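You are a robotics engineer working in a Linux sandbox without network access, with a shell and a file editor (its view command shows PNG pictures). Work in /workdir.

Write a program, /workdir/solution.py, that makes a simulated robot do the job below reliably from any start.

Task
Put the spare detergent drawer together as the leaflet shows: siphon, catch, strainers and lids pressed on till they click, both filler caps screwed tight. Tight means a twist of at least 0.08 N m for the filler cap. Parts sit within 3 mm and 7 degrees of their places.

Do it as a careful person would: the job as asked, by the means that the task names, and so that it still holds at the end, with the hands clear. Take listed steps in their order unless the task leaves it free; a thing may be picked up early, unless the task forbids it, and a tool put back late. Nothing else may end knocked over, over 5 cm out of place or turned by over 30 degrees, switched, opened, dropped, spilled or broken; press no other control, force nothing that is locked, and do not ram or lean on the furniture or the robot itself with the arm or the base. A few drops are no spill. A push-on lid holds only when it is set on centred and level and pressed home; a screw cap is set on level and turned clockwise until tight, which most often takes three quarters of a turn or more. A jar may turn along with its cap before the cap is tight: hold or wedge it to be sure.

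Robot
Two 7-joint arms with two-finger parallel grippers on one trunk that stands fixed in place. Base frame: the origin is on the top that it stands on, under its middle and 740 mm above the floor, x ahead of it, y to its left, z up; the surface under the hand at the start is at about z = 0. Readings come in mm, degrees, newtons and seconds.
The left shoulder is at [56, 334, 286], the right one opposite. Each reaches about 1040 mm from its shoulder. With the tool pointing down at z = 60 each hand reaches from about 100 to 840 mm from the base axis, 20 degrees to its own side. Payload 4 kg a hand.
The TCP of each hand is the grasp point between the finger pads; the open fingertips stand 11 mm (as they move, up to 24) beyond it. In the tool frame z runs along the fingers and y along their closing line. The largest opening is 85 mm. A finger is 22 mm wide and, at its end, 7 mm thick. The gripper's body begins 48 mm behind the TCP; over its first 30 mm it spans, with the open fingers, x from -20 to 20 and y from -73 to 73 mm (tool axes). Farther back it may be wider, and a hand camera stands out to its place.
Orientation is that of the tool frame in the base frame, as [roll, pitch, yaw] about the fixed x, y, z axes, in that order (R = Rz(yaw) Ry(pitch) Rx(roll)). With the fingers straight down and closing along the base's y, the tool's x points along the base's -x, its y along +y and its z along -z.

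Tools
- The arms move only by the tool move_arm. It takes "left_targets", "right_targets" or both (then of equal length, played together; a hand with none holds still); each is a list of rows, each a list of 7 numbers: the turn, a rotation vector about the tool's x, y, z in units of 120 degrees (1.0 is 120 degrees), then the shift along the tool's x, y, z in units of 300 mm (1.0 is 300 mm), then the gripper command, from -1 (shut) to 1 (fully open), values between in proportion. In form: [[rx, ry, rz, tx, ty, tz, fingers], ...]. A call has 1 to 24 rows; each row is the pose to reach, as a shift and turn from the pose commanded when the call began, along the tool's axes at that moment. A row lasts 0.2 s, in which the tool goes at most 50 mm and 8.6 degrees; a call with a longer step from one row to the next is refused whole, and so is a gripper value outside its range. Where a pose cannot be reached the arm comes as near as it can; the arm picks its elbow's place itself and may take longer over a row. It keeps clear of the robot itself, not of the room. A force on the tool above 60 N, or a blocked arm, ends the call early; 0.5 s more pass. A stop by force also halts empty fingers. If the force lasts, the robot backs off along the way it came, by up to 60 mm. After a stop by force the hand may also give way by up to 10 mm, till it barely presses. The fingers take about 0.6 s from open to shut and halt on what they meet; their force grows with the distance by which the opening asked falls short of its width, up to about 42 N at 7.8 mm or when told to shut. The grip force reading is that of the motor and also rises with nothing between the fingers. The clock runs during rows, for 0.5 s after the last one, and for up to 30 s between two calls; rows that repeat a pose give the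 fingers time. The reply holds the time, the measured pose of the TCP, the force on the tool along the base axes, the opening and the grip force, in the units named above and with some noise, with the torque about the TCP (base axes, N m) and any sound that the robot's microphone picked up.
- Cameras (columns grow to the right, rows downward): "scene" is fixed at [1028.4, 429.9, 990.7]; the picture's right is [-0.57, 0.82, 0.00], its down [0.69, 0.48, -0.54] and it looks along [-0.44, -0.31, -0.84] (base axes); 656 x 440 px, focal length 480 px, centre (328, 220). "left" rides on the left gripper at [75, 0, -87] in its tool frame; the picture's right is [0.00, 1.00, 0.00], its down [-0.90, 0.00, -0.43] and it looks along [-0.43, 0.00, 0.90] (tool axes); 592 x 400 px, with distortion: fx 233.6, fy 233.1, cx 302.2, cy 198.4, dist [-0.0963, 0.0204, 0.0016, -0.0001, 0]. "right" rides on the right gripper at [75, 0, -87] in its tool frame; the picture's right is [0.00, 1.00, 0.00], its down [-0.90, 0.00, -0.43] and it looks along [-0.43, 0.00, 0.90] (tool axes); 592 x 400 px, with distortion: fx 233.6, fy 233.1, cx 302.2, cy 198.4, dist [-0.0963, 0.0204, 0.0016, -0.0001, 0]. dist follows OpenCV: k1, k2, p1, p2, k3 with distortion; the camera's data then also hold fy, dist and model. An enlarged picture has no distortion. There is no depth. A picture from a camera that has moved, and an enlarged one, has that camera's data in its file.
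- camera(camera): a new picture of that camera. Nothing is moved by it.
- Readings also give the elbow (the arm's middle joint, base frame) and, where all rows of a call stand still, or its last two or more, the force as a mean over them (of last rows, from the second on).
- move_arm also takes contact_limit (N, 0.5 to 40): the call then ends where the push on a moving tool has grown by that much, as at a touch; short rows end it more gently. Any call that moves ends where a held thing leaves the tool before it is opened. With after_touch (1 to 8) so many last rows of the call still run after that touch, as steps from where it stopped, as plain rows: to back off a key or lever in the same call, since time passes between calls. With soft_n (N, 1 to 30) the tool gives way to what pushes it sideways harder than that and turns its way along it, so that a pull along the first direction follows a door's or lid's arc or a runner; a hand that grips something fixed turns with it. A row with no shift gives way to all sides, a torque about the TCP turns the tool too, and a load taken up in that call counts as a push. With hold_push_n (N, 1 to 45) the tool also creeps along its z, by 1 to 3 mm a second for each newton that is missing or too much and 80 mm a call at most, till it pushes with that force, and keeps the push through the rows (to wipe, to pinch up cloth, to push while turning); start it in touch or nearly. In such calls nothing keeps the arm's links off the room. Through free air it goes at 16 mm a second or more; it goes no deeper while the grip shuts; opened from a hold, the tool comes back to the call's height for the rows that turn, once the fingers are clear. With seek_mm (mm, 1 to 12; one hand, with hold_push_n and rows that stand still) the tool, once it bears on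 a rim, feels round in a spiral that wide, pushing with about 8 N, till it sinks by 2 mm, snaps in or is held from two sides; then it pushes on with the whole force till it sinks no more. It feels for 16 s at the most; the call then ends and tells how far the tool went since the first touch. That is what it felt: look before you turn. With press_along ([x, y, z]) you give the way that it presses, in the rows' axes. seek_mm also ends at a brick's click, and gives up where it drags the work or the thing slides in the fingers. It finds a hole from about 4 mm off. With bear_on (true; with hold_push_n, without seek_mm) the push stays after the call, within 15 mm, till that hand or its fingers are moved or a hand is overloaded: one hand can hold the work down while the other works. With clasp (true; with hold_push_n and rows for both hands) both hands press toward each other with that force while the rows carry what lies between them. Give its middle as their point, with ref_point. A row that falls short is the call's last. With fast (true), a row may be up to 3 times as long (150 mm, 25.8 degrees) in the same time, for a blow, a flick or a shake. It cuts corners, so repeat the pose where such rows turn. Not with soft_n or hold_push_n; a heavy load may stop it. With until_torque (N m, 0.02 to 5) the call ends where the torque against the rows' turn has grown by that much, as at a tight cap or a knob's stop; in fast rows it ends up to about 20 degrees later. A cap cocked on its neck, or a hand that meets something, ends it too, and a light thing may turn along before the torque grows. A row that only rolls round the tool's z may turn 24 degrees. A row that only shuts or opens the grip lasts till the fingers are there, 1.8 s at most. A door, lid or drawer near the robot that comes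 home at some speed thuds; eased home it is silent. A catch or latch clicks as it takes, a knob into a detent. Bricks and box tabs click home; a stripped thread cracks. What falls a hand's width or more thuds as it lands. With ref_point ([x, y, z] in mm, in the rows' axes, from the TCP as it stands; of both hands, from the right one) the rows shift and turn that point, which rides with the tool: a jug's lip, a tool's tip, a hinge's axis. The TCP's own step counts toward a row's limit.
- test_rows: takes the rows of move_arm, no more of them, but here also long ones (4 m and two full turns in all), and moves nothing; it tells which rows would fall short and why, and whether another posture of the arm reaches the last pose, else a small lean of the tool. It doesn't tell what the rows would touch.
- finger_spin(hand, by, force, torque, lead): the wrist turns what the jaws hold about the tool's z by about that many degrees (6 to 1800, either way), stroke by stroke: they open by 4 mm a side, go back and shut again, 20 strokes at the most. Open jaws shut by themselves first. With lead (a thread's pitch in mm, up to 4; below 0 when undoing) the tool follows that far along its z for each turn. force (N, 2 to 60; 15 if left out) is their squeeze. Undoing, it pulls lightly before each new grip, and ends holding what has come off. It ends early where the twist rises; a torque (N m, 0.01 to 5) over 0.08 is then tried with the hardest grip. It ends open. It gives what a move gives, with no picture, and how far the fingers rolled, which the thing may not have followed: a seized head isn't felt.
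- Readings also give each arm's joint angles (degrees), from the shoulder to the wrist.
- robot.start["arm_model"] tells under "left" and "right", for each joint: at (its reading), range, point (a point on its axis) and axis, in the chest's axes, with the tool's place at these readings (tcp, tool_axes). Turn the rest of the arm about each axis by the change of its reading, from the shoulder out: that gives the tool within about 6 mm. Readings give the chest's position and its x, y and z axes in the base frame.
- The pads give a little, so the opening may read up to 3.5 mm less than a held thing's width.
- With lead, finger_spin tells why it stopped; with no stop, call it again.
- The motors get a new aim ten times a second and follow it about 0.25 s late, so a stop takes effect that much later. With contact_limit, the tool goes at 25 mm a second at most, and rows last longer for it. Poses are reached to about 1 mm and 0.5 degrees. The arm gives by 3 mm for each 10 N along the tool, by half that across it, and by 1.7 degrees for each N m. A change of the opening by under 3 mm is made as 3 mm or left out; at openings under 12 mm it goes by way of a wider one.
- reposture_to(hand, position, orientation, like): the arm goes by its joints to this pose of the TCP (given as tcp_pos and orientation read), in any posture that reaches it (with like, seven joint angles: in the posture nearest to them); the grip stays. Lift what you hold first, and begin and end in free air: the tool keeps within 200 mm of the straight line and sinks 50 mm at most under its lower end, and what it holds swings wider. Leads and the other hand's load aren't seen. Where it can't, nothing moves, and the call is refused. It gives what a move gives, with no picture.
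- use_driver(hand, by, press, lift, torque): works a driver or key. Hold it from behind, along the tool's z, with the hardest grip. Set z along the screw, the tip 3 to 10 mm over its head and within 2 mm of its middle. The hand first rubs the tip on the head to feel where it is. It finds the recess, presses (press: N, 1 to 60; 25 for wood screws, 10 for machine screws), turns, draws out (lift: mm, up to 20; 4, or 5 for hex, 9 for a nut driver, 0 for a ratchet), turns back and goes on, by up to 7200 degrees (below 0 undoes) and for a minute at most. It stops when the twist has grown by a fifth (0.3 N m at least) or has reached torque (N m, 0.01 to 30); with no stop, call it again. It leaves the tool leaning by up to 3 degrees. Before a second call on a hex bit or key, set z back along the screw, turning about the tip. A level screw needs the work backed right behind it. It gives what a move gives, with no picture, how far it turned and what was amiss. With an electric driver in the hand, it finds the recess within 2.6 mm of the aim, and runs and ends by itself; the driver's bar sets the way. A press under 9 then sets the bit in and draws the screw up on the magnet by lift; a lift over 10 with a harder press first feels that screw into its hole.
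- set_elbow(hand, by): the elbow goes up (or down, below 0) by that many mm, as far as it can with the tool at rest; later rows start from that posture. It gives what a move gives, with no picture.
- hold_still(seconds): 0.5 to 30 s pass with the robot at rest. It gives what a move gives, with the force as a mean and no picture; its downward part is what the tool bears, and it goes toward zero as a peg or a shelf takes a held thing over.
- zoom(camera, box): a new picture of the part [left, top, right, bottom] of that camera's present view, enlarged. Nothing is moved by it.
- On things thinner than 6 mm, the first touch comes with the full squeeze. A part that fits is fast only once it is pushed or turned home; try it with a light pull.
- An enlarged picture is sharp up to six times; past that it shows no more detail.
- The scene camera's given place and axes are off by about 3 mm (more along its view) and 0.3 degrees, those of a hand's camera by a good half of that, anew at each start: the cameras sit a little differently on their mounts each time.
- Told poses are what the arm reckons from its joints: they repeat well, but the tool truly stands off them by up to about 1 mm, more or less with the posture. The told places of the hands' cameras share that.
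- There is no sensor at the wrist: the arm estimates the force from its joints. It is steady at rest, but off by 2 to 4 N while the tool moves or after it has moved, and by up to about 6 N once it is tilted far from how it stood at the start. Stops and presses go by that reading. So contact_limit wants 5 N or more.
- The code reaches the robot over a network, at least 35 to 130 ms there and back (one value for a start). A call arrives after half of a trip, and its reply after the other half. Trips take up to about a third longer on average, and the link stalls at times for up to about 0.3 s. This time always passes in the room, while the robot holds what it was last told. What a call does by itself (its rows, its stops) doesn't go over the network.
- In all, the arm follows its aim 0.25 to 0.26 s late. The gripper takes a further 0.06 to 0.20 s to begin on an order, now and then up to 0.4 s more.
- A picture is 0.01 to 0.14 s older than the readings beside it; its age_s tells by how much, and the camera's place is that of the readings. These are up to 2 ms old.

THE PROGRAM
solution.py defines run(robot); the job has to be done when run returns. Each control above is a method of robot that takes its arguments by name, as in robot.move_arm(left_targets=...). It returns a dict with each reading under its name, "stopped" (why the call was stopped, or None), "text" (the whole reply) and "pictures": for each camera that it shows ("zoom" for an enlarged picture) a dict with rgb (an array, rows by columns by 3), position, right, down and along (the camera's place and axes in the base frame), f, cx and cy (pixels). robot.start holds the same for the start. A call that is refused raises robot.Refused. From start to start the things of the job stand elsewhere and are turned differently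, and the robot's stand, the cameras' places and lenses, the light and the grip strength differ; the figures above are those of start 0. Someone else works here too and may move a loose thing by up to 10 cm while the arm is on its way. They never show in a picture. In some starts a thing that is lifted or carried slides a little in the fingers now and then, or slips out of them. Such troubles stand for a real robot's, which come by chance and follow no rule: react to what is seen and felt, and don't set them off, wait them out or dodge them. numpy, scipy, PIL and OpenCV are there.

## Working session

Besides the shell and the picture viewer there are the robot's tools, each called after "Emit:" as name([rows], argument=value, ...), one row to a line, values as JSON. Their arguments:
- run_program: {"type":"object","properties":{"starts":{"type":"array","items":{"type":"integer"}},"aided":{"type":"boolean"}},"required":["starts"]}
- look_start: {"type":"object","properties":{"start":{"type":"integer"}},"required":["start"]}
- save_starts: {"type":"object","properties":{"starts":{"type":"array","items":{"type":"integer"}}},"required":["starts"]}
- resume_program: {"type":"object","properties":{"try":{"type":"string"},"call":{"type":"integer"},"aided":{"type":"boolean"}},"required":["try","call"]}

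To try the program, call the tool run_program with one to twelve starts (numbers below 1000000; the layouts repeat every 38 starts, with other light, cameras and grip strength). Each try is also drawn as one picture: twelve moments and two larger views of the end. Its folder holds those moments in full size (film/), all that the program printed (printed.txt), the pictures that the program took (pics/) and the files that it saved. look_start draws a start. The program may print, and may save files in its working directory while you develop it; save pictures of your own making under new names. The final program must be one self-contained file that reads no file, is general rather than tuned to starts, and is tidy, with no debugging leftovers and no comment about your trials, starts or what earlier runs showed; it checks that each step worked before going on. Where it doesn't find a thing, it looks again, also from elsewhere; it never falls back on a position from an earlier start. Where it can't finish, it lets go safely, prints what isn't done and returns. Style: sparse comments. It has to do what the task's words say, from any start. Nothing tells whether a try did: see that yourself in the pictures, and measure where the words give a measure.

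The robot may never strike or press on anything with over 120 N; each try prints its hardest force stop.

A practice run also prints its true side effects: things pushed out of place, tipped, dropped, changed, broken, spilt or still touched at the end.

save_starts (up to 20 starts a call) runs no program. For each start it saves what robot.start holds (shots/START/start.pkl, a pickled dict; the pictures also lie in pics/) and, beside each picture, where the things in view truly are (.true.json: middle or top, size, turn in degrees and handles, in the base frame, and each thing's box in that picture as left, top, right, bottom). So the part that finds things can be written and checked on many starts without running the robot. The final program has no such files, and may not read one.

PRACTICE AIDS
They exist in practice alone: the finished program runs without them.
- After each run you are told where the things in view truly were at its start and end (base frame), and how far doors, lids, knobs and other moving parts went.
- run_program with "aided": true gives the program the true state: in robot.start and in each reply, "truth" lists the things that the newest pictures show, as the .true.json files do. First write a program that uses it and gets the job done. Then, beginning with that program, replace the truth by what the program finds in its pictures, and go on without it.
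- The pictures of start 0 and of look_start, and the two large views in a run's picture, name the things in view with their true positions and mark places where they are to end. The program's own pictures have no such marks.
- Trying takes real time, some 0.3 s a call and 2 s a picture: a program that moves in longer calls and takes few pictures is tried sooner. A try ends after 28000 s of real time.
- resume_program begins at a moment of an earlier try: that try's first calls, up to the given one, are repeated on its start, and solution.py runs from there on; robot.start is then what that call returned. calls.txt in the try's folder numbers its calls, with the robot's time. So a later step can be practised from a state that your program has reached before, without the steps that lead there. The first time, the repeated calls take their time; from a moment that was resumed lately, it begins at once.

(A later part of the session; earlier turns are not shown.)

```bash
cd /workdir && cat src/a_geometry.py src/b_parts.py
```

```text
import contextlib
import functools
import itertools
import types

import cv2
import numpy as np
from scipy.ndimage import gaussian_filter1d
from scipy.sparse.csgraph import dijkstra
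from scipy.spatial import ConvexHull, Delaunay
from scipy.spatial.transform import Rotation

X, Y, Z = np.eye(3)
CORNERS = np.array(list(itertools.product((-1.0, 1.0), repeat=3)))
PLAY = 4.0  # mm by which each finger opens off a part


# ---------------------------------------------------------------- poses

def unit(v):
    return v / (np.linalg.norm(v, axis=-1, keepdims=True) + 1e-12)


def turn(axis, degrees):
    return Rotation.from_rotvec(np.radians(degrees) * np.asarray(axis, float)).as_matrix()


def pose(R=None, p=(0, 0, 0)):
    T = np.eye(4)
    T[:3, :3] = np.eye(3) if R is None else R
    T[:3, 3] = p
    return T


def inverse(T):
    out = np.zeros_like(T)
    out[..., :3, :3] = np.swapaxes(T[..., :3, :3], -1, -2)
    out[..., :3, 3] = -np.einsum('...ji,...j->...i', T[..., :3, :3], T[..., :3, 3])
    out[..., 3, 3] = 1
    return out


def apply(T, points):
    return np.asarray(points, float) @ T[:3, :3].T + T[:3, 3]


def shifted(T, by):
    out = T.copy()
    out[..., :3, 3] += by
    return out


def twisted(T, twist, about):
    """T shifted by twist[:3] and turned by the rotation vector twist[3:] about a point."""
    R = Rotation.from_rotvec(twist[3:]).as_matrix()
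    return pose(R @ T[:3, :3], R @ (T[:3, 3] - about) + about + twist[:3])


def angle_between(A, B):
    trace = np.einsum('...ij,...ij->...', A[..., :3, :3], B[..., :3, :3])
    return np.degrees(np.arccos(np.clip((trace - 1) / 2, -1, 1)))


def aligned(a, b):
    """The smallest rotation that takes direction a to direction b."""
    axis = np.cross(a, b)
    if np.linalg.norm(axis) < 1e-9:
        axis = np.cross(a, X if abs(a[0]) < 0.9 else Y)
    return turn(unit(axis), np.degrees(np.arccos(np.clip(a @ b, -1, 1))))


# ---------------------------------------------------------------- shapes

class Boxes:
    """Oriented boxes, each swollen by a margin; the poses may carry one leading batch axis."""

    def __init__(self, poses, half, margin=0.0):
        self.poses, self.half = np.array(poses, float), np.array(half, float)
        self.margin = np.broadcast_to(margin, len(self.half))

    def at(self, T, margin=0.0):
        return Boxes(T[..., None, :, :] @ self.poses, self.half, self.margin + margin)

    def __add__(self, other):
        return Boxes(np.concatenate([self.poses, other.poses], -3), np.r_[self.half, other.half],
                     np.r_[self.margin, other.margin])

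    def flat(self):
        count = self.poses.size // (16 * len(self.half))
        return Boxes(self.poses.reshape(-1, 4, 4), np.tile(self.half, (count, 1)), np.tile(self.margin, count))

    def beyond(self, normals):
        """How far each member of the batch reaches along each normal."""
        poses = self.poses.reshape(-1, len(self.half), 4, 4)
        reach = (np.abs(normals @ poses[..., :3, :3]) * self.half[:, None]).sum(-1)
        return (poses[..., :3, 3] @ normals.T + reach + self.margin[:, None]).max(1)

    def gap(self, fixed, enough=20.0):
        """The least gap to some fixed boxes for each member of the batch, by separating axes."""
        poses = self.poses.reshape(-1, len(self.half), 4, 4)
        least = np.full(len(poses), enough)
        bulk = np.linalg.norm(self.half, axis=1) + self.margin + enough
        for back, half, margin in zip(inverse(fixed.poses), fixed.half, fixed.margin):
            t = poses[..., :3, 3] @ back[:3, :3].T + back[:3, 3]
            n, a = np.nonzero((np.maximum(np.abs(t) - half, 0) ** 2).sum(-1) < (bulk + margin) ** 2)
            if not len(n):
                continue
            t, mine = t[n, a], self.half[a]
            edges = np.swapaxes(back[:3, :3] @ poses[n, a, :3, :3], 1, 2)
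            nearest = t - (np.clip((edges @ t[..., None])[..., 0], -mine, mine)[:, None] @ edges)[:, 0]
            axes = np.concatenate([np.broadcast_to(np.eye(3), edges.shape), edges,
                                   unit(np.stack([t - np.clip(t, -half, half), nearest], 1) + 1e-6)]
                                  + [unit(np.cross(edges, axis) + 1e-6) for axis in np.eye(3)], 1)
            apart = np.abs(axes @ t[..., None]) - np.abs(axes @ np.swapaxes(edges, 1, 2)) @ mine[..., None]
            apart = apart[..., 0] - np.abs(axes) @ half
            np.minimum.at(least, n, apart.max(1) - self.margin[a] - margin)
        return least


def balls(centres, radius):
    poses = np.tile(np.eye(4), np.shape(centres)[:-1] + (1, 1))
    poses[..., :3, 3] = centres
    return Boxes(poses, np.zeros((poses.shape[-3], 3)), radius)


class Solid:
    """A convex piece, its edges rounded by the given radius."""

    def __init__(self, points, radius=0.0, axes=np.eye(3)):
        self.points, self.radius = np.asarray(points, float), radius
        hull = ConvexHull(self.points)
        _, first, face = np.unique(np.round(hull.equations, 4) + 0.0, axis=0,
                                   return_index=True, return_inverse=True)
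        face = face.ravel()
        self.planes = hull.equations[first].copy()
        self.planes[:, 3] -= radius
        self.edges = []
        for i, corners in enumerate(hull.simplices):
            for k, j in enumerate(hull.neighbors[i]):
                if face[i] < face[j]:
                    a, b = self.points[np.delete(corners, k)]
                    self.edges.append((a, b, self.planes[face[i], :3], self.planes[face[j], :3]))
        along = self.points @ axes
        self.box = pose(axes, axes @ (along.min(0) + along.max(0)) / 2), np.ptp(along, axis=0) / 2 + radius

    def distance(self, points):
        return (points @ self.planes[:, :3].T + self.planes[:, 3]).max(-1)


def block(x, y, z, radius=0.0):
    spans = [(-s / 2, s / 2) if np.isscalar(s) else sorted(s) for s in (x, y, z)]
    return Solid(list(itertools.product(*[(a + radius, b - radius) for a, b in spans])), radius)


def circle(diameter, z, at=(0, 0), sides=24):
    a = np.arange(sides) * 2 * np.pi / sides
    return np.c_[at[0] + diameter / 2 * np.cos(a), at[1] + diameter / 2 * np.sin(a), np.full(sides, float(z))]


def oblong(x, y, z, at=(0, 0)):
    return np.array([[at[0] + u * x / 2, at[1] + v * y / 2, z] for u, v in ((1, 1), (-1, 1), (-1, -1), (1, -1))])


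def lathe(profile, at=(0, 0)):
    return Solid(np.vstack([circle(d, z, at) for d, z in profile]))


class Shape:
    """Convex solids plus lines drawn on them, with points sampled along all edges."""

    def __init__(self, solids, marks=(), step=3.0):
        self.solids, self.marks = solids, marks
        self.planes = np.vstack([s.planes for s in solids])
        self.first_plane = np.cumsum([0] + [len(s.planes) for s in solids[:-1]])
        self.corners = np.vstack([s.points for s in solids])
        self.low = np.min([s.points.min(0) - s.radius for s in solids], 0)
        self.high = np.max([s.points.max(0) + s.radius for s in solids], 0)
        self.middle = (self.low + self.high) / 2
        self.reach = np.linalg.norm(self.high - self.low) / 2
        self.boxes = Boxes(*zip(*(s.box for s in solids)))
        rows = []

        def sample(a, b, n1, n2, radius, crease, owner):
            length = np.linalg.norm(b - a)
            count = max(1, int(round(length / step)))
            for t in (np.arange(count) + 0.5) / count:
                rows.append(np.r_[a + t * (b - a), (b - a) / length, n1, n2, radius, crease, length / count, owner])

        for index, solid in enumerate(solids):
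            for a, b, n1, n2 in solid.edges:
                sample(a, b, n1, n2, solid.radius, n1 @ n2 < 0.9 and solid.radius < 1.1, index)
        rows = np.array(rows)
        open_edge = np.ones(len(rows), bool)
        for n, other in ((rows[:, 6:9], rows[:, 9:12]), (rows[:, 9:12], rows[:, 6:9])):
            inward = -unit(other - n * (other * n).sum(1, keepdims=True))
            probe = rows[:, :3] + n * (rows[:, 12:13] + 0.1) + 0.2 * inward
            open_edge &= np.min([s.distance(probe) for s in solids], 0) > 0
        rows = list(rows[open_edge])
        for loop, normal in marks:
            for a, b in zip(loop, np.roll(loop, -1, 0)):
                n = unit((a + b) / 2 - loop.mean(0)) if normal is None else np.asarray(normal, float)
                sample(a, b, n, n, 0.0, True, -1)
        rows = np.array(rows)
        self.at, self.along, self.n1, self.n2 = rows[:, :3], rows[:, 3:6], rows[:, 6:9], rows[:, 9:12]
        self.radius, self.crease, self.length = rows[:, 12], rows[:, 13] > 0, rows[:, 14]
        self.foreign = rows[:, 15:16] != np.arange(len(solids))

    @classmethod
    def joined(cls, pieces):
        """One shape made of several, each with its offset."""
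        return cls([Solid(solid.points + at, solid.radius) for shape, at in pieces for solid in shape.solids],
                   [(loop + at, normal) for shape, at in pieces for loop, normal in shape.marks])

    def hides(self, eye, points, counted=True, slack=0.3):
        """Which points (shape frame) lie behind the shape as seen from eye."""
        near = self.planes[:, :3] @ eye + self.planes[:, 3] + slack
        far = points @ self.planes[:, :3].T + self.planes[:, 3] + slack
        cut = near / np.where(np.abs(near - far) < 1e-9, 1e-9, near - far)
        enter = np.where(near > 0, np.where(far < 0, cut, 2.0), 0.0)
        leave = np.where((near <= 0) & (far > 0), cut, 1.0)
        crossed = np.maximum.reduceat(enter, self.first_plane, 1) < np.minimum.reduceat(leave, self.first_plane, 1)
        return (crossed & counted).any(1)

    def edges_from(self, eye):
        """The edge points seen from eye: place, direction, outward normal, length, on the outline or not."""
        ray = unit(eye - self.at)
        f1, f2 = (self.n1 * ray).sum(1) > 0, (self.n2 * ray).sum(1) > 0
        rim = f1 != f2
        across = np.cross(self.along, ray)
        keep = (rim | (self.crease & f1 & f2)) & (np.linalg.norm(across, axis=1) > 0.2)
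        out = unit(across) * np.where((across * (self.n1 + self.n2)).sum(1) < 0, -1, 1)[:, None]
        at = self.at + np.where(rim[:, None], out, unit(self.n1 + self.n2)) * self.radius[:, None]
        keep[keep] = ~self.hides(eye, at[keep], self.foreign[keep])
        length = self.length * np.linalg.norm(across, axis=1)
        return at[keep], self.along[keep], out[keep], length[keep], rim[keep]


# ---------------------------------------------------------------- the gripper and the things (mm)

def fingertip(opening):
    """How far the fingertips stand beyond the TCP."""
    return np.sqrt(57.5 ** 2 - (opening / 2 - 5.7) ** 2) - 33


def pad_spans(opening, play=0.0):
    tip = fingertip(opening)
    return [(22, (s * opening / 2, s * (opening / 2 + play + thick)), (tip - 38, tip - short))
            for s in (1, -1) for thick, short in ((7, 0), (13.5, 6.5))]


@functools.cache
def finger_shape(opening):
    """What the gripper hides from a camera."""
    tip, y = fingertip(opening), opening / 2
    outline = [(y, tip - 36), (y + 15, tip - 36), (y + 35, tip - 44), (min(y, 8), -58), (73, -70), (73, -97), (8, -97)]
    links = [Solid([(x, s * y, z) for x in (-19, 19) for y, z in outline]) for s in (1, -1)]
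    return Shape([block(*span) for span in pad_spans(opening)] + links + [block(46, 70, (-100, -47))], step=20)


@functools.cache
def limb_shape(length):
    return Shape([lathe([(60, -45), (104, -15), (104, length + 15), (60, length + 45)])], step=200)


@functools.cache
def gripper_boxes(opening, play=PLAY):
    """The room that the gripper needs while it opens from a hold, with a safety margin."""
    tip, wide = fingertip(opening), opening + 2 * play
    spans = pad_spans(opening, play) + [
        (31, wide + 30, (tip - 44, tip - 36)), (36, wide + 66, (tip - 56, tip - 43)),
        (40, min(146, wide + 90), (tip - 72, tip - 56)), (40, 146, (-97, tip - 72)), (76, 84, (-185, -78)),
        ((37, 99), 30, (-125, -81)), ((-57, -30), 36, (-119, -80)), ((33, 80), 92, (-162, -141))]
    return Boxes(*zip(*(block(*span).box for span in spans)), [0.8] * 4 + [1.5, 2, 3, 4, 3, 5, 4, 5])


def pad_shape(opening):
    """The two finger pads, to find the camera's place by."""
    tip, bend = fingertip(opening), np.radians(np.linspace(0, 90, 5))
    outline = np.r_[np.c_[6.2 + 4.7 * np.cos(bend), tip - 4.7 + 4.7 * np.sin(bend)], [[10.9, tip - 37.2]]]
    pads = [Solid([(u * x, s * (opening / 2 + y), z) for x, z in outline for u in (1, -1) for y in (0, 6.6)])
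            for s in (1, -1)]
    seams = [(np.array([(10.9, s * (opening / 2 + 1.5), tip - z) for z in (4.7, 37.2)]), X) for s in (1, -1)]
    return Shape(pads, seams, 1)


def holds(shape, zone, across, up, floors, places=(0,), cost=0.0, steepest=60, spins=(0,)):
    """Grasps that close across a zone, leaning from the up direction, the pads' lowest corner on a floor."""
    low, high = np.array([(-s / 2, s / 2) if np.isscalar(s) else s for s in zone], float).T
    side, middle, width = np.cross(up, across), (low + high) / 2, (high - low) @ np.abs(across)
    grid = np.array(list(itertools.product(*(np.arange(a, b + 0.1) if not n else [(a + b) / 2]
                                             for a, b, n in zip(low, high, across)))))
    offsets = np.array([0, -2, 2, -4, 4, -6, 6, -8, 8, -10, 10])
    for place, floor, angle, way in itertools.product(places, floors, range(-steepest, steepest + 1, 15), (1, -1)):
        ahead = turn(across, angle) @ -up
        R = np.c_[np.cross(way * across, ahead), way * across, ahead]
        tips = middle + (place + offsets[:, None]) * side + (floor + 11 * abs(ahead @ side) - middle @ up) * up
        tools = np.array([pose(R, tip - fingertip(width) * ahead) for tip in tips])
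        costs = np.where(gripper_boxes(width + 2).at(tools).gap(shape.boxes) > 0, 0.04 * np.abs(offsets), np.inf)
        for k, tip in enumerate(tips):
            pad = (grid - tip) @ R
            pad = pad[(np.abs(pad[:, 0]) < 9.6) & (pad[:, 2] < -1) & (pad[:, 2] > -36)]
            span = np.linalg.norm(np.ptp(pad, axis=0)) if len(pad) else 0
            costs[k] += 30 / span if span > 5 else np.inf
        if np.isfinite(costs.min()):
            for spin_ in spins:
                yield pose(turn(Z, spin_)) @ tools[costs.argmin()], width, cost + costs.min() + 0.02 * abs(place)


def chroma(rgb):
    logs = np.log(np.asarray(rgb, np.float32) + 6)
    return logs[..., 0] - logs[..., 1], logs[..., 2] - logs[..., 1]


def hue(angle, full, width):
    """How much pixels, balanced so that the table is grey 100, look like a colour (0 to 1)."""
    c, s = np.float32(np.cos(np.radians(angle))), np.float32(np.sin(np.radians(angle)))

    def likeness(rgb):
        a, b = chroma(rgb)
        along, aside = a * c + b * s, b * c - a * s
        return np.clip(along / full, 0, 1) * np.exp(-(aside / (0.04 + width * np.abs(along))) ** 2)
    return likeness


def pale(bright, warm):
    """Likewise for things that are brighter and warmer than the table but have no colour."""
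    def likeness(rgb):
        a, b = chroma(rgb)
        level = np.log(np.asarray(rgb, np.float32).mean(-1) / 100 + 0.01)
        return np.maximum(np.minimum(bright * level + warm * (a - b), 2.5 - np.hypot(a, b) / 0.1), -0.5)
    return likeness


blue, pink, orange, tan = hue(146, 0.45, 0.25), hue(10, 0.3, 0.3), hue(-54, 0.65, 0.3), hue(-64, 0.4, 0.2)
green, pale_green = hue(217, 0.45, 0.2), hue(236, 0.18, 0.25)
white, cream = pale(0.8, 1.5), pale(0.15, 5)


class Grasps:
    """Tool poses in a thing's frame, with their widths and costs."""

    def __init__(self, rows):
        self.poses, self.widths, self.costs = (np.array(column) for column in zip(*rows))


class Kind:
    """A sort of thing: shape, colour, symmetry about z, ways to lie (the usual one first) and grasps.

    A thing that is open at one end has a mouth: points on its rim, and as many inside it.
    """

    def __init__(self, shape, tint, turns=1, downs=(-Z,), zones=(), coloured=None, mouth=None):
        self.shape, self.tint, self.turns, self.coloured = shape, tint, turns, coloured or shape
        self.mouth = mouth and np.stack(mouth, 1)
        self.flip = twisted(np.eye(4), np.r_[0, 0, 0, np.pi * Y], shape.middle)
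        self.symmetries = np.array([pose(turn(Z, 360 * k / turns)) for k in range(turns)])
        self.rests = [pose(aligned(unit(np.array(down, float)), -Z)) for down in downs]
        for rest in self.rests:
            rest[:2, 3] = -apply(rest, shape.middle)[:2]
            rest[2, 3] = max(solid.radius - apply(rest, solid.points)[:, 2].min() for solid in shape.solids)
        self.zones = zones

    def grasps(self):
        return Grasps(row for zone in self.zones for row in holds(self.shape, *zone))


def peg(x, y, top, tip, at=(0, 0)):
    return Solid(np.vstack([oblong(x, y, top, at), oblong(x, y, tip + 2, at), oblong(x - 2.4, y - 2.4, tip, at)]))


def tray_kind():
    solids = [block(170, 200, (0, 3.8)), block((29, 83), (44.5, 47.5), (1, 45)), block(24, (80, 99), (1, 45)),
              lathe([(10, 1), (10, 36.5), (7, 38)], (56.25, 72.25))]
    marks = [(oblong(12.8, 8.8, 45, (0, 89)), Z)]
    for s in (1, -1):
        solids += [block((85 * s, 82 * s), 200, (0, 45)), block(170, (100 * s, 97 * s), (0, 45)),
                   block((27.5 * s, 30.5 * s), 198, (1, 45)), block((46 * s, 64 * s), (-116, -99), (0, 40))]
        solids += [block((23.6 * s, 29 * s), y, (1, 43)) for y in ((-15.4, -12.6), (-7.4, -4.6))]
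        marks.append((oblong(9.1, 9.1, 40, (55 * s, -108.1)), Z))
    return Kind(Shape(solids, marks), cream)


def flap_kind():
    shape = Shape([block(38, 22, (0, 4), 1), block(54, 4, (0.5, 40), 0.5), block(24, 12, (40, 64), 1.5)], step=2)
    faces, sides = (22, 12, (41, 63)), (24, 10, (41, 63))
    return Kind(shape, blue, 2, (-Z, (0, -12, 1)), [(faces, Y, Z, (44,)), (sides, X, Z, (44,), (0,), 0.3),
                                                    (sides, X, Y, (-4.5,), (0,), 0.5)])


def catch_kind():
    shape = Shape([block(26, 18, (0, 16), 3), peg(12, 8, 1, -16)], step=1.5)
    long_way, short_way, stem = (26, 12, (3, 13)), (20, 18, (3, 13)), (12, 8, (-15, -3))
    return Kind(shape, orange, 2, (-Y, -X, Z, (0, -3, -1), (-7, 0, -3)), [
        (long_way, X, Z, (1.8,)), (short_way, Y, Z, (1.8,), (0,), 0.3),
        (long_way, X, Y, (-7.5,)), ((8, 8, (-16, 16)), Z, Y, (-7.5,), (0,), 2),
        (short_way, Y, X, (-9,)), (long_way, X, -Z, (-14,)),
        (stem, X, Y, (-7.5,), (4.5,), 0.5, 30), (stem, Y, X, (-9,), (-4.5,), 1, 0), (stem, X, -Z, (3,), (0,), 0, 0)])


def tube_kind(diameter, length, tint, bands=()):
    profile = [(diameter, 0), (diameter, length - 2), (diameter - 4, length)]
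    marks = [(circle(diameter, z), None) for z in bands] + [(circle(diameter / 2 - 0.7, 0), -Z)]
    ends = Shape([lathe([profile[0], (diameter, bands[0])]), lathe([(diameter, bands[1])] + profile[1:])]) if bands else None
    line, table = (diameter, 0, (0, length - 2)), 1.5 - diameter / 2
    zones = [(line, X, Z, (length - 17, length - 23), (0,), 0, 30), (line, X, -Z, (-17,), (0,), 0, 30),
             (line, X, Y, (table,), (8 - length / 2, 0, length / 2 - 9)),
             ((12, 12, (0, length)), Z, Y, (table,), (0,), 2)]
    mouth = circle(0.75 * diameter, 0), circle(0.2 * diameter, 0)
    return Kind(Shape([lathe(profile)], marks, 1.5), tint, 24, (-Y, -Z, Z), zones, ends, mouth)


def tank_kind(length, tint):
    solids = [block(48, length - 2, (0, 3)), lathe([(8, 2), (8, 15.5), (6, 16.5)])]
    for s in (1, -1):
        solids += [block((25 * s, 22 * s), length - 2, (0, 60), 1.2),
                   block(48, (s * length / 2, s * (length / 2 - 3)), (0, 60), 1.2)]
    sides, places = (50, 110, (0, 60)), (0, -length / 5, length / 5)
    zones = [(sides, X, Z, (44,), places, 0, 45), (sides, X, -Z, (-18,), places, 0, 30),
             (((22, 25), 110, (0, 60)), Z, X, (8,), places, 1, 30)]
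    mouth = [[(s * x, y, 60) for s in (1, -1) for y in np.linspace(-0.45, 0.45, 20) * length] for x in (23.2, 14)]
    return Kind(Shape(solids), tint, 2, (-Z, -X, Z), zones, mouth=mouth)


def lid_kind(length, tint):
    plug = np.vstack([oblong(43, length - 7, 7), oblong(43, length - 7, 2), oblong(39, length - 7, 0)])
    top = np.vstack([oblong(48.4 - a, length - 1.6 - b, z) for a, b in ((0, 6), (2, 2), (6, 0)) for z in (7.3, 9.7)])
    shape = Shape([Solid(top, 0.8), Solid(plug), lathe([(24, 8), (24, 21.3), (22, 22.5)])], [(circle(18, 22.5), Z)])
    neck, plate, places = (0, 24, (11, 21)), (50, 130, (7, 10)), (0, -45, 45)
    return Kind(shape, tint, 2, (-Z, Z, (-6, 0, 7)), [
        (neck, Y, Z, (12,), (0,), 0, 45), (neck, Y, Z, (12,), (0,), 0.7, 45, (45, 90, 135)),
        (plate, X, Z, (1.5,), places, 3), (plate, X, -Z, (-15,), places, 1, 30),
        (((8, 21), 130, (0, 10.5)), Z, X, (10,), places[1:], 5, 30)])


def cap_kind():
    shape = Shape([lathe([(34, 0), (34, 12.8), (31.4, 16)])], [(circle(25.5, 0), -Z)], 2)
    line = (35, 0, (0, 14))
    zones = [(line, X, Z, (1.8,)), (line, X, -Z, (-14.2,)), (line, X, Y, (-9,))]
    return Kind(shape, white, 24, (-Z, Z, -Y), zones, mouth=(circle(29, 0), circle(20, 0)))


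def front_kind():
    solids = [block(180, (-12, 0), (0, 74), 2), block(112, (-26, -9), (0, 12), 2)]
    for x in (55, -55):
        solids += [block((x - 8, x + 8), (-2, 14), (39, 46), 0.8), peg(8, 8, 41, 18.3, (x, 9.3))]
    edges = (120, (-10, -2), (0, 74))
    return Kind(Shape(solids), pale_green, 1, (-Z, (0, -62, 14), Y), [
        ((130, (-12, 0), (20, 72)), Y, Z, (48,), (0, -30, 30)),
        (edges, Z, Y, (-11, -7), (0, -28, 28), 2, 30), (edges, Z, -Y, (-4,), (0, -28, 28), 2, 30)])


def leaflet_kind():
    lean = turn(X, 63.1)
    panel = Solid(block(420, 297, 2).points @ lean.T + (0, -29.3, 133), axes=lean)
    prop = Solid([(x, y, z) for x in (-205, 205) for y, z in ((-94, 0), (96, 0), (-26, 130))], axes=lean)
    return Kind(Shape([panel, prop], step=8), cream, coloured=Shape([panel], step=8))


def block_kind():
    return Kind(Shape([block(40, 40, (0, 18))], step=2), tan, 4)


class Thing:
    """A thing in the room. Its pose is kept relative to what bears it: a hand, another thing or the table.

    A part goes entry mm deep into its seat on its parent, and finds the way in from play mm aside.
    """

    def __init__(self, name, kind, parent=None, seat=(0, 0, 0), entry=0.0, play=(0, 0), joint='loose'):
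        self.name, self.kind, self.shape = name, kind, kind.shape
        self.parent, self.seat, self.entry, self.play, self.joint = parent, pose(p=seat), entry, play, joint
        self.base = self.local = self.gripped = self.sure = self.last_seen = None
        self.fast, self.tumbled, self.trust, self.mishaps = False, False, 0.0, 0

    @property
    def T(self):
        return self.local if self.base is None else self.base.T @ self.local

    @property
    def known(self):
        return self.local is not None

    @property
    def middle(self):
        return apply(self.T, self.shape.middle)

    @property
    def home(self):
        """Where the thing belongs in the finished drawer."""
        return self.T if self.parent is None else self.parent.home @ self.seat

    @property
    def offset(self):
        """Where the part's foot is, seen from its seat."""
        return (inverse(self.home) @ self.T)[:3, 3]

    def put(self, T, base=None):
        self.base, self.local = base, T if base is None else inverse(base.T) @ T

    def forget(self):
        self.last_seen = self.middle if self.known else self.last_seen
        self.base = self.local = None
        self.fast, self.trust = False, 0.0


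def the_things():
    """The leaflet, the tray, the wooden block and the parts in the leaflet's order."""
    tray, strainer, cap = Thing('tray', tray_kind()), tube_kind(18, 48, white, (8, 34)), cap_kind()
    sides = (('detergent', 192, blue, (-56.25, 0, 3.8)), ('softener', 140, pink, (56.25, -26.25, 3.8)))
    tanks = [Thing(f'{name} tank', tank_kind(length, tint), tray, seat, 41.2, (0.7, 0.7))
             for name, length, tint, seat in sides]
    lids = [Thing(f'{name} lid', lid_kind(length, tint), tank, (0, 0, 53.5), 6.5, (1.2, 0.5), 'click')
            for (name, length, tint, _), tank in zip(sides, tanks)]
    return Thing('leaflet', leaflet_kind()), tray, Thing('block', block_kind()), [
        Thing('powder flap', flap_kind(), tray, (0, -10, 3.8), 41.2, (0.5, 0.6)),
        Thing('release catch', catch_kind(), tray, (0, 89, 45), 16, (0.9, 0.8), 'click'),
        Thing('siphon cap', tube_kind(22, 60, green), tray, (56.25, 72.25, 6.2), 31.8, (1.2, 1.2), 'click'),
        *tanks,
        *(Thing(f'strainer of the {tank.name}', strainer, tank, (0, 0, 4.4), 12.1, (1.0, 1.0), 'click') for tank in tanks),
        *lids,
        *(Thing(f'filler cap of the {lid.name}', cap, lid, (0, 0, 12.6), 9.9, (0.9, 0.9), 'screw') for lid in lids),
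        Thing('drawer front', front_kind(), tray, (0, -117.4, 1), 20.7, (1.0, 0.8))]
```

```bash
cd /workdir && cat src/f_plan.py src/e_hand.py
```

```text
# ---------------------------------------------------------------- free space and routes

TRAVEL = 98.0  # height that clears every part
SWIVELS = np.array([-50.0, -30, -15, 0, 15, 30, 50])


def lowest(boxes):
    return -boxes.beyond(-Z[None])[:, 0]


class Room:
    """What is known to stand in the way."""

    def __init__(self, hands, leaflet, things):
        self.hands, self.leaflet, self.things = hands, leaflet, things
        self.clutter, self.table = [], [hand.arm.shoulder[:2] for hand in hands]
        lean = turn(Y, -13.8)
        mast = [block((-118, 68), 58, (78, 102)), block((-230, -50), 160, (720, 920)),
                Solid(block(38, 38, (0, 680)).points @ lean.T + (-12, 0, 95), axes=lean)]
        self.mast = Shape(mast + [lathe([(110, 0), (110, 80)])], step=200)
        self.fixtures = Boxes(*zip(*(solid.box for solid in mast))) + balls([(0, 0, z) for z in (10, 35, 60)], 53)
        for hand in hands:
            column = [np.r_[hand.arm.shoulder[:2], z] for z in range(10, 240, 30)]
            self.fixtures += balls(column + [hand.arm.shoulder], [50] * len(column) + [70])
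        self.floor_plan = np.empty((0, 2))
        for hand in hands:
            self.widen(hand.arm.shoulder[None], 110)
            self.widen(hand.body(hand.q).poses[0, :, :3, 3], 75)

    def widen(self, points, radius):
        """Walls lie outside the convex outline of all that stands in the room."""
        discs = (points[:, None, :2] + circle(2 * radius, 0, sides=12)[:, :2]).reshape(-1, 2)
        hull = ConvexHull(np.r_[self.floor_plan, discs])
        self.floor_plan = hull.points[hull.vertices]
        self.outward, self.extent = np.c_[hull.equations[:, :2], np.zeros(len(hull.equations))], -hull.equations[:, 2]

    def take_in(self, thing):
        """A thing that lies on the table shows that there is table, and room round it."""
        if thing is self.leaflet:
            self.widen(apply(thing.T, thing.shape.corners), 1)
        else:
            self.widen(thing.middle[None], 90 if thing.last_seen is not None else 130)
            self.table.append(thing.middle[:2])

    def wall_gap(self, boxes, bold=True):
        """The gap to that outline; if bold, it lies farther out on the side from which the leaflet is read."""
        leeway = 130 * (1 - self.outward @ self.leaflet.T[:3, 1]) if bold and self.leaflet.known else 0
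        return (self.extent + leeway - boxes.beyond(self.outward)).min(1)

    def tall(self):
        return self.fixtures + self.leaflet.shape.boxes.at(self.leaflet.T, 6) if self.leaflet.known else self.fixtures

    def obstacles(self, *without, clutter=True):
        standing = [t for t in self.things if t.known and t not in without and t.base not in self.hands]
        return sum([t.shape.boxes.at(t.T) for t in standing] + self.clutter * clutter, self.tall())

    def screens(self, without=()):
        """The shapes and poses of what may hide a thing from a camera."""
        known = [t for t in self.things + [self.leaflet] if t.known and t not in without]
        return [(t.shape, t.T) for t in known] + [(self.mast, np.eye(4))]

    def gap(self, hand, q, fixed):
        body = hand.body(q)
        return np.minimum.reduce([body.gap(fixed), self.wall_gap(body) + 15, lowest(body) - 70])

    def other_arm(self, hand, margin):
        body = hand.other.body(hand.other.q)
        return Boxes(body.poses[0], body.half, body.margin + margin)

    def postures(self, hand, tools, ends=None):
        """Cost and joint angles of the best posture for each tool pose, from which its end can be reached."""
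        arm, count = hand.arm, len(tools)
        swivel = np.tile(SWIVELS, count)
        cost, q = 0.012 * np.abs(swivel), None
        for T in (tools,) if ends is None else (ends, tools):
            last, q = q, arm.postures(np.repeat(T, len(SWIVELS), 0), swivel)
            room = np.minimum(arm.room(q), np.minimum(q[:, 3], np.abs(q[:, 5])) - 6)
            cost += np.where(room < 4, np.inf, 0.004 * np.maximum(22 - room, 0) ** 2)
            cost[np.abs(q - (q if last is None else last))[:, 3:].max(1) > 60] = np.inf
            live = np.flatnonzero(np.isfinite(cost))
            if len(live):
                links = arm.links(q[live])[0]
                gap = np.minimum.reduce([links.gap(self.tall()), self.wall_gap(links), lowest(links) - 80])
                cost[live] += np.where(gap < 0, np.inf, 0.03 * np.maximum(15 - gap, 0) ** 2)
                cost[live] -= 0.03 * np.minimum(self.wall_gap(links, False), 0)
            risk = 0.012 * (30 - gripper_boxes(40).at(T).gap(self.fixtures, 30.0)) ** 2
            for missed in hand.missed:
                apart = np.linalg.norm(T[:, :3, 3] - missed[:3, 3], axis=1) / 70 + angle_between(T, missed) / 40
                risk += 8 * np.exp(-apart ** 2)
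            cost += np.repeat(risk, len(SWIVELS))
        cost += 0.004 * np.abs(q - hand.q).max(1)
        best = cost.reshape(count, -1).argmin(1) + len(SWIVELS) * np.arange(count)
        return cost[best], q[best]

    def route(self, hand, goal):
        """Postures to pass through on the way to the goal, or None: a lazy search over via points."""
        arm, fixed = hand.arm, self.obstacles() + self.other_arm(hand, 15)
        ends = np.array([hand.q, goal])
        end_gaps, end_tools = self.gap(hand, ends, fixed), arm.forward(ends)[2]
        if end_gaps[1] < -3:
            return None
        random = np.random.default_rng(0)
        raised = [arm.follow(ends, shifted(end_tools, height * Z), 6)[0] for height in (60, 150, 280)]
        between = ends[0] + random.uniform(size=(150, 1)) * (ends[1] - ends[0])
        between += random.normal(size=(150, 7)) * (20, 15, 15, 20, 20, 20, 15) - (0, 10, 0, 15, 0, 0, 0)
        vias = np.vstack(raised + [ends * (1, 0, 1, 0.8, 1, 1, 1), between])
        nodes = np.r_[ends, vias[(arm.room(vias) > 5) & (self.gap(hand, vias, fixed) > 14)][:45]]
        lengths = np.abs(nodes[:, None] - nodes).max(-1) + 20
        checked = set()

        def is_clear(a, b):
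            path = nodes[a] + np.linspace(0, 1, int(lengths[a, b] / 1.5))[:, None] * (nodes[b] - nodes[a])
            away = np.linalg.norm(arm.forward(path)[2][:, None, :3, 3] - end_tools[:, :3, 3], axis=-1)
            return (self.gap(hand, path, fixed) > np.minimum(14, (end_gaps - 2 + 0.15 * away).min(1))).all()

        while len(checked) < 200:
            before, chain = dijkstra(lengths, indices=0, return_predecessors=True)[1], [1]
            if before[1] < 0:
                break
            while chain[0]:
                chain.insert(0, before[chain[0]])
            for a, b in zip(chain, chain[1:]):
                if (a, b) not in checked:
                    checked.add((a, b))
                    if not is_clear(a, b):
                        lengths[a, b] = lengths[b, a] = 0
                        break
            else:
                return nodes[chain[1:]]
        return None

    def refuges(self, hand, avoid):
        """High postures of a hand, on its own side, that keep well away from some boxes; the nearest first."""
        random = np.random.default_rng(0)
        upright = random.uniform((-170, -20, 0, 20, 0, 50, 0), (170, 20, 0, 100, 0, 100, 0), (1500, 7))
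        q = hand.q + random.uniform(size=upright.shape) ** 0.7 * (upright - hand.q) * (1, 1, 1, 1, 1, 1, 0)
        q = q[hand.arm.room(q) > 10]
        q = q[(self.gap(hand, q, self.tall()) > 14) & (lowest(hand.body(q)) > 200)]
        gap = hand.body(q).gap(avoid, 120.0)
        side = hand.arm.forward(q)[2][:, 1, 3] * np.sign(hand.arm.shoulder[1])
        cost = np.abs(q - hand.q).max(1) - 1.2 * gap + 6 * np.maximum(25 - gap, 0) + 0.5 * np.maximum(120 - side, 0)
        return q[np.argsort(cost)]


# ---------------------------------------------------------------- choosing grasps

def cheapest(costs, count):
    order = np.argsort(costs)[:count]
    return order[np.isfinite(costs[order])]


class Offers:
    """For each grasp of a thing at a pose: what it costs a hand, over all symmetric turns of the thing."""

    def __init__(self, room, hand, thing, T, grasps, tilt_cost=0.025, most_tilt=61):
        turns = T @ thing.kind.symmetries
        tools = turns[:, None] @ grasps.poses
        tilt = np.degrees(np.arccos(np.clip(-tools[..., 2, 2], -1, 1)))
        cost, rise = np.where(tilt < most_tilt, tilt_cost * tilt, np.inf), np.zeros(tilt.shape)
        obstacles, slack = room.obstacles(thing), 0 if grasps is thing.kind.grasps else 2.5
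        foot = lowest(thing.shape.boxes.at(turns)).max()
        for width in np.unique(grasps.widths):
            live = np.nonzero(np.isfinite(cost) & (grasps.widths == width))
            if len(live[0]):
                gripper = gripper_boxes(width).at(tools[live])
                low = lowest(gripper)
                gap = np.minimum(gripper.gap(obstacles), room.wall_gap(gripper) + 4 * slack)
                cost[live] += np.where(np.minimum(gap, low - 0.2) < -slack, np.inf, 1.5 * np.exp(-gap.clip(-3) / 2.5))
                rise[live] = TRAVEL - np.minimum(low, foot)
        live, self.q = np.nonzero(np.isfinite(cost)), np.zeros(cost.shape + (7,))
        if len(live[0]):
            extra, self.q[live] = room.postures(hand, shifted(tools[live], rise[live][:, None] * Z), tools[live])
            cost[live] += extra
        best = cost.argmin(0), np.arange(len(grasps.poses))
        self.hand, self.grasps, self.cost = hand, grasps, cost[best]
        self.turn, self.rise, self.q = thing.kind.symmetries[best[0]], rise[best], self.q[best]


class Leg:
    """The next stretch of a part's way: which hand and grasp, and where it goes from there."""

    def __init__(self, cost, take, index, give=None, target=None, meeting=None):
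        self.cost, self.take, self.index, self.give = cost, take, index, give
        self.target, self.meeting = target, meeting


class Planner:
    """Finds a way to a part's seat: straight, by way of the other hand, or by way of the table."""

    HANDOVER, RELAY, DEAD_END = 7.0, 12.0, 100.0

    def __init__(self, room, part, failures=0):
        self.room, self.part = room, part
        self.whims = np.random.default_rng(failures).uniform(0, min(failures, 4) * 1.5, len(part.kind.grasps.costs))
        self.seats = {hand: self.at_seat(hand, part.kind.grasps) for hand in room.hands}

    def can_seat(self):
        return any(np.isfinite(seat.cost).any() for seat in self.seats.values())

    def at_seat(self, hand, grasps):
        return Offers(self.room, hand, self.part, self.part.home, grasps, 0.08, 10 if self.part.joint == 'screw' else 55)

    def at_rest(self, T):
        offers = [Offers(self.room, hand, self.part, T, self.part.kind.grasps) for hand in self.room.hands]
        for offer in offers:
            offer.cost = offer.cost + offer.grasps.costs + self.whims
        return offers

    def in_hand(self, hand):
        """The grasp that a hand truly has, as an offer."""
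        grasps = Grasps([(inverse(self.part.local), int(round(hand.opening)), 0.0)])
        return [types.SimpleNamespace(hand=hand, grasps=grasps, cost=np.zeros(1))]

    def next_leg(self, by_table=False):
        part = self.part
        takes = self.in_hand(part.base) if part.base in self.room.hands else self.at_rest(part.T)
        if not any(np.isfinite(take.cost).any() for take in takes):
            raise Trouble(f'neither hand can take the {part.name} where it lies')
        best = self.onward(takes, True)
        least = min(take.cost.min() for take in takes)
        if by_table:
            best = min(filter(None, self.relays(takes, True)), key=lambda leg: leg.cost, default=best)
        elif best is None or best.cost > least + self.RELAY + 8:
            best = min(filter(None, [best, *self.relays(takes)]), key=lambda leg: leg.cost, default=None)
        if best is None or best.cost > self.DEAD_END:
            best = min(filter(None, [best, *self.relays(takes, True)]), key=lambda leg: leg.cost, default=None)
        if best is None:
            raise Trouble(f'there is no way to bring the {part.name} to its place')
        return best

    def onward(self, takes, with_meeting):
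        """The best leg that goes straight to the seat or into the other hand."""
        legs = []
        for take in takes:
            own = take.grasps is not self.part.kind.grasps
            give = self.at_seat(take.hand, take.grasps) if own else self.seats[take.hand]
            cost = take.cost + give.cost + 0.5 * take.grasps.costs
            legs.append(Leg(cost.min(), take, cost.argmin(), give))
        best = min(legs, key=lambda leg: leg.cost)
        pairs = sorted((pair for take in takes for pair in self.pairs(take)), key=lambda pair: pair[0])
        for cost, take, index, grasp, width in pairs[:10]:
            if cost >= best.cost:
                break
            meeting = self.meeting(take, index, grasp, width) if with_meeting else True
            if meeting:
                return Leg(cost, take, index, meeting=meeting)
        return best if np.isfinite(best.cost) else None

    def pairs(self, take):
        """Grasps for the two hands that leave each other room and do not quite face each other."""
        seat, turns = self.seats[take.hand.other], self.part.kind.symmetries
        turns = turns[::max(1, len(turns) // 4)]
        second = seat.cost + 1.5 * seat.grasps.costs + self.whims
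        best = cheapest(second, 24)
        for width in np.unique(seat.grasps.widths[best]):
            rows = best[seat.grasps.widths[best] == width]
            grasps = (turns @ seat.grasps.poses[rows, None]).reshape(-1, 4, 4)
            for i in cheapest(take.cost, 24):
                own = take.grasps.poses[i]
                gap = gripper_boxes(width).at(grasps).gap(gripper_boxes(take.grasps.widths[i]).at(own))
                facing = np.degrees(np.arccos(np.clip(grasps[:, :3, 2] @ own[:3, 2], -1, 1)))
                cost = np.repeat(second[rows], len(turns)) + 3 * np.exp(-gap / 4) + 0.1 * np.maximum(facing - 125, 0)
                for k in np.flatnonzero((gap > 1.5) & (facing < 153)):
                    yield self.HANDOVER + take.cost[i] + cost[k], take, i, grasps[k], width

    def meeting(self, take, index, grasp, width):
        """Postures in which the second hand can come to its grasp on the part that the first one holds."""
        room, first, second = self.room, take.hand, take.hand.other
        own = take.grasps.poses[index]
        turns = Rotation.random(2500, random_state=0).as_matrix()
        turns = turns[((turns @ own[:3, 2])[:, 2] < -0.1) & ((turns @ grasp[:3, 2])[:, 2] < -0.1)]
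        if not len(turns):
            return None
        held = np.tile(np.eye(4), (len(turns), 1, 1))
        held[:, :3, :3] = turns
        held[:, :3, 3] = np.random.default_rng(0).uniform((170, -180, 150), (460, 180, 300), (len(turns), 3))
        giving, taking = held @ own, held @ grasp
        cost_a, qa = room.postures(first, giving, giving @ pose(p=-70 * Z))
        cost_b, qb = room.postures(second, taking @ pose(p=-70 * Z), taking)
        cost, obstacles = cost_a + cost_b + 0.01 * held[:, 2, 3], room.obstacles(self.part)
        for k in cheapest(cost, 60):
            a = gripper_boxes(take.grasps.widths[index]).at(giving[k]) + self.part.shape.boxes.at(held[k])
            b = gripper_boxes(width).at(taking[k])
            links_a, links_b = first.arm.links(qa[k])[0], second.arm.links(qb[k])[0]
            apart = min(links_b.gap(Boxes(links_a.poses[0], links_a.half, links_a.margin) + a), links_a.gap(b))
            if min(apart, (a + b).gap(obstacles), lowest(a + b) - 85, room.wall_gap(a + b)) > 15:
                return types.SimpleNamespace(giving=giving[k], first=qa[k], second=qb[k], grasp=grasp, width=width)
        return None

    def relays(self, takes, any_way=False):
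        """Legs that set the part down on a free spot from which it is easier to go on."""
        room, part = self.room, self.part
        footprint = Delaunay(np.array(room.table))
        spots = np.array(list(itertools.product(range(120, 640, 20), range(-440, 441, 20), [0])), float)
        spots = spots[footprint.find_simplex(spots[:, :2]) >= 0]
        space = balls(spots[:, None] + 20 * Z, 0).gap(room.obstacles(part), 150.0) - part.shape.reach
        far = np.max([np.linalg.norm(spots - hand.arm.shoulder * (1, 1, 0), axis=1) for hand in room.hands], 0)
        worth = np.where(space > -0.5 * part.shape.reach, np.minimum(space, 70) - 0.4 * np.maximum(far - 480, 0), -np.inf)
        lying = min(part.kind.rests, key=lambda rest: np.abs(rest[2, :3] @ part.kind.symmetries[:, :3, :3]
                                                             - part.T[2, :3]).sum(1).min())
        for _ in range(3):
            spot = spots[worth.argmax()]
            worth[np.linalg.norm(spots - spot, axis=1) < 110] = -np.inf
            for rest in (lying, *(r for r in part.kind.rests if r is not lying and (r[2, 2] > 0.99 or any_way))):
                for yaw in range(0, 360 // part.kind.turns if rest[2, 2] > 0.99 else 360, 60):
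                    T = pose(turn(Z, yaw), spot) @ rest
                    if part.shape.boxes.at(T).gap(room.obstacles(part))[0] > 12:
                        yield self.relay(takes, T)

    def relay(self, takes, T):
        legs = []
        for take in takes:
            give = Offers(self.room, take.hand, self.part, T, take.grasps)
            cost = take.cost + give.cost + self.RELAY
            legs.append(Leg(cost.min(), take, cost.argmin(), give, T))
        leg = min(legs, key=lambda leg: leg.cost)
        if not np.isfinite(leg.cost):
            return None
        rest = self.onward(self.at_rest(T), False)
        leg.cost += rest.cost if rest else self.DEAD_END
        return leg


# ---------------------------------------------------------------- one hand of the robot

CAMERA = pose(np.c_[Y, turn(Y, -25.5) @ -X, turn(Y, -25.5) @ Z], (75, 0, -87))


class Trouble(Exception):
    """A step did not go as planned."""


class Refusal(Trouble):
    """The robot would not make a move."""


class Hand:
    def __init__(self, robot, name):
        start = robot.start
        self.robot, self.name, self.other = robot, name, None
        self.arm = Arm(start['arm_model'][name], pose(np.array(start['chest axes']).T, start['chest position']))
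        self.lens = start['pictures'][name]
        self.mount, self.balance = np.eye(4), np.ones(3)
        self.load, self.held_width = None, 0.0
        self.fingers, self.clicks, self.calibrated = 1.0, 0, False
        self.missed = []  # poses that the hand has failed to reach
        self.read(start)
        self.aim = self.T

    def read(self, reply):
        angles, position, self.q, self.force, self.moment = (
            np.array(reply[f'{self.name}_{key}'], float)
            for key in ('orientation', 'tcp_pos', 'joint angles', 'force', 'moment'))
        self.opening = float(reply[f'{self.name}_opening'])
        self.T = pose(Rotation.from_euler('xyz', angles, degrees=True).as_matrix(), position)

    def call(self, tool, aim=None, **arguments):
        """Run a tool of the robot and keep track of the pose that it is commanded to."""
        try:
            reply = getattr(self.robot, tool)(**arguments)
        except self.robot.Refused as refusal:
            raise Refusal(f'{tool} was refused: {refusal}')
        self.read(reply)
        self.other.read(reply)
        heard = str(reply.get('heard'))
        self.clicks += ('snap' in heard or 'click' in heard) - ('pop' in heard)
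        self.aim = aim if aim is not None and not reply['stopped'] and self.is_at(aim, 1.5) else self.T
        self.check_hold()
        self.other.check_hold()
        return reply

    def check_hold(self):
        if self.load and self.opening < self.held_width - 5:
            part, self.load = self.load, None
            if part.base is self:
                part.forget()
            raise Trouble(f'the {part.name} has slipped from the {self.name} hand')

    def is_at(self, T, slack):
        return np.linalg.norm(T[:3, 3] - self.T[:3, 3]) < slack and angle_between(T, self.T) < slack

    def rows(self, T, step=40.0, stay=0):
        change = inverse(self.aim) @ T
        swing = Rotation.from_matrix(change[:3, :3]).as_rotvec(degrees=True)
        count = int(max(np.linalg.norm(change[:3, 3]) / step, np.linalg.norm(swing) / 7)) + 1
        shares = np.minimum(np.arange(1, min(count + stay, 24) + 1) / min(count, 24), 1)
        return [[*map(float, share * np.r_[swing / 120, change[:3, 3] / 300]), self.fingers] for share in shares]

    def feel(self, T, step=40.0, stay=0, **options):
        """A straight move that may end early."""
        return self.call('move_arm', T, **{f'{self.name}_targets': self.rows(T, step, stay)}, **options)

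    def move(self, T, step=40.0, **options):
        reply = self.feel(T, step, **options)
        if not reply['stopped'] and not self.is_at(T, 2):
            reply = self.feel(T, step, **options)
        self.expect(reply, T)

    def approach(self, T):
        """A move toward or among things, which ends if it meets one."""
        self.move(T, 20, contact_limit=18)

    def push(self, force, rows=7, roll=0.0, aside=0.0):
        """Press straight down with a force, perhaps rolling or shifting; the hand then still presses."""
        targets = self.rows(shifted(self.aim @ pose(turn(Z, roll)), aside), stay=rows - 1)
        return self.call('move_arm', **{f'{self.name}_targets': targets},
                         hold_push_n=force, press_along=(-self.T[2, :3]).tolist())

    def expect(self, reply, T):
        if reply['stopped'] or not self.is_at(T, 4):
            self.missed.append(T)
            raise Trouble(f'the {self.name} hand did not arrive: {reply["stopped"] or "out of reach"}')

    def set_fingers(self, opening):
        self.fingers = float(np.clip(opening / 42.5 - 1, -1, 1))

    def grip(self, opening):
        self.set_fingers(opening)
        return self.feel(self.aim)

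    def swing(self, goal, splits=5):
        """Go to a posture on a straight line in joint space, in pieces that the robot accepts."""
        shares = np.linspace(0, 1, 9)[:, None]
        path = self.q + shares * (goal - self.q)
        tools = self.arm.forward(path)[2]
        places = tools[:, :3, 3]
        bow = np.linalg.norm(places - places[0] - shares * (places[-1] - places[0]), axis=1).max()
        angles = Rotation.from_matrix(tools[-1, :3, :3]).as_euler('xyz', degrees=True)
        reply = None
        if bow < 150 and places[:, 2].min() > places[[0, -1], 2].min() - 30:
            with contextlib.suppress(Refusal):
                reply = self.call('reposture_to', tools[-1], hand=self.name, position=places[-1].tolist(),
                                  orientation=angles.tolist(), like=goal.tolist())
        if reply:
            self.expect(reply, tools[-1])
        elif splits and np.abs(goal - self.q).max() > 15:
            self.swing(path[4], splits - 1)
            self.swing(goal, splits - 1)
        else:
            self.move(tools[-1])

    def boxes(self):
        """The gripper and its load, in the tool frame."""
        gripper = gripper_boxes(int(min(max(self.opening, 0), 85)))
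        return gripper + self.load.shape.boxes.at(self.load.local, 2) if self.load else gripper

    def body(self, q):
        links, T = self.arm.links(q)
        return links + self.boxes().at(T)

    def blockers(self, q=None):
        """The shapes and poses of what the arm hides from a camera."""
        points, _, tools = self.arm.forward(self.q if q is None else q)
        T = self.T if q is None else tools[0]
        joints = [points[0, 1] * (1, 1, 0), *points[0, [1, 3, 5]], apply(T, -160 * Z)]
        limbs = [(limb_shape(round(np.linalg.norm(b - a), -1)), pose(aligned(Z, unit(b - a)), a))
                 for a, b in zip(joints, joints[1:])]
        return [(finger_shape(int(np.clip(self.opening, 0, 85))), T)] + limbs

    def look(self, points=None):
        """A picture from the hand's camera, enlarged round some points or whole."""
        size = np.array(self.lens['rgb'].shape[1::-1], float)
        low, high = np.zeros(2), size
        if points is not None:
            local = apply(inverse(self.T @ CAMERA @ self.mount), points)
            flat = np.clip(local[:, :2] / np.maximum(local[:, 2:], 1), -1.4, 1.4)
            r2 = (flat ** 2).sum(1, keepdims=True)
            bent = flat * (1 + self.lens['dist'][0] * r2 + self.lens['dist'][1] * r2 ** 2)
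            pixels = np.clip(bent * self.lens['f'] + (self.lens['cx'], self.lens['cy']), 0, size)
            half = size / 2 * max((np.ptp(pixels, axis=0) / size).max(), 1 / 6)
            middle = np.clip((pixels.min(0) + pixels.max(0)) / 2, half, size - half)
            low, high = middle - half, middle + half
        picture = self.robot.zoom(camera=self.name, box=np.r_[low, high].round(1).tolist())['pictures']['zoom']
        view = View(picture, self.mount, balance=self.balance)
        self.T = view.told @ inverse(CAMERA)
        view.blockers = self.blockers() + self.other.blockers()
        return view
```

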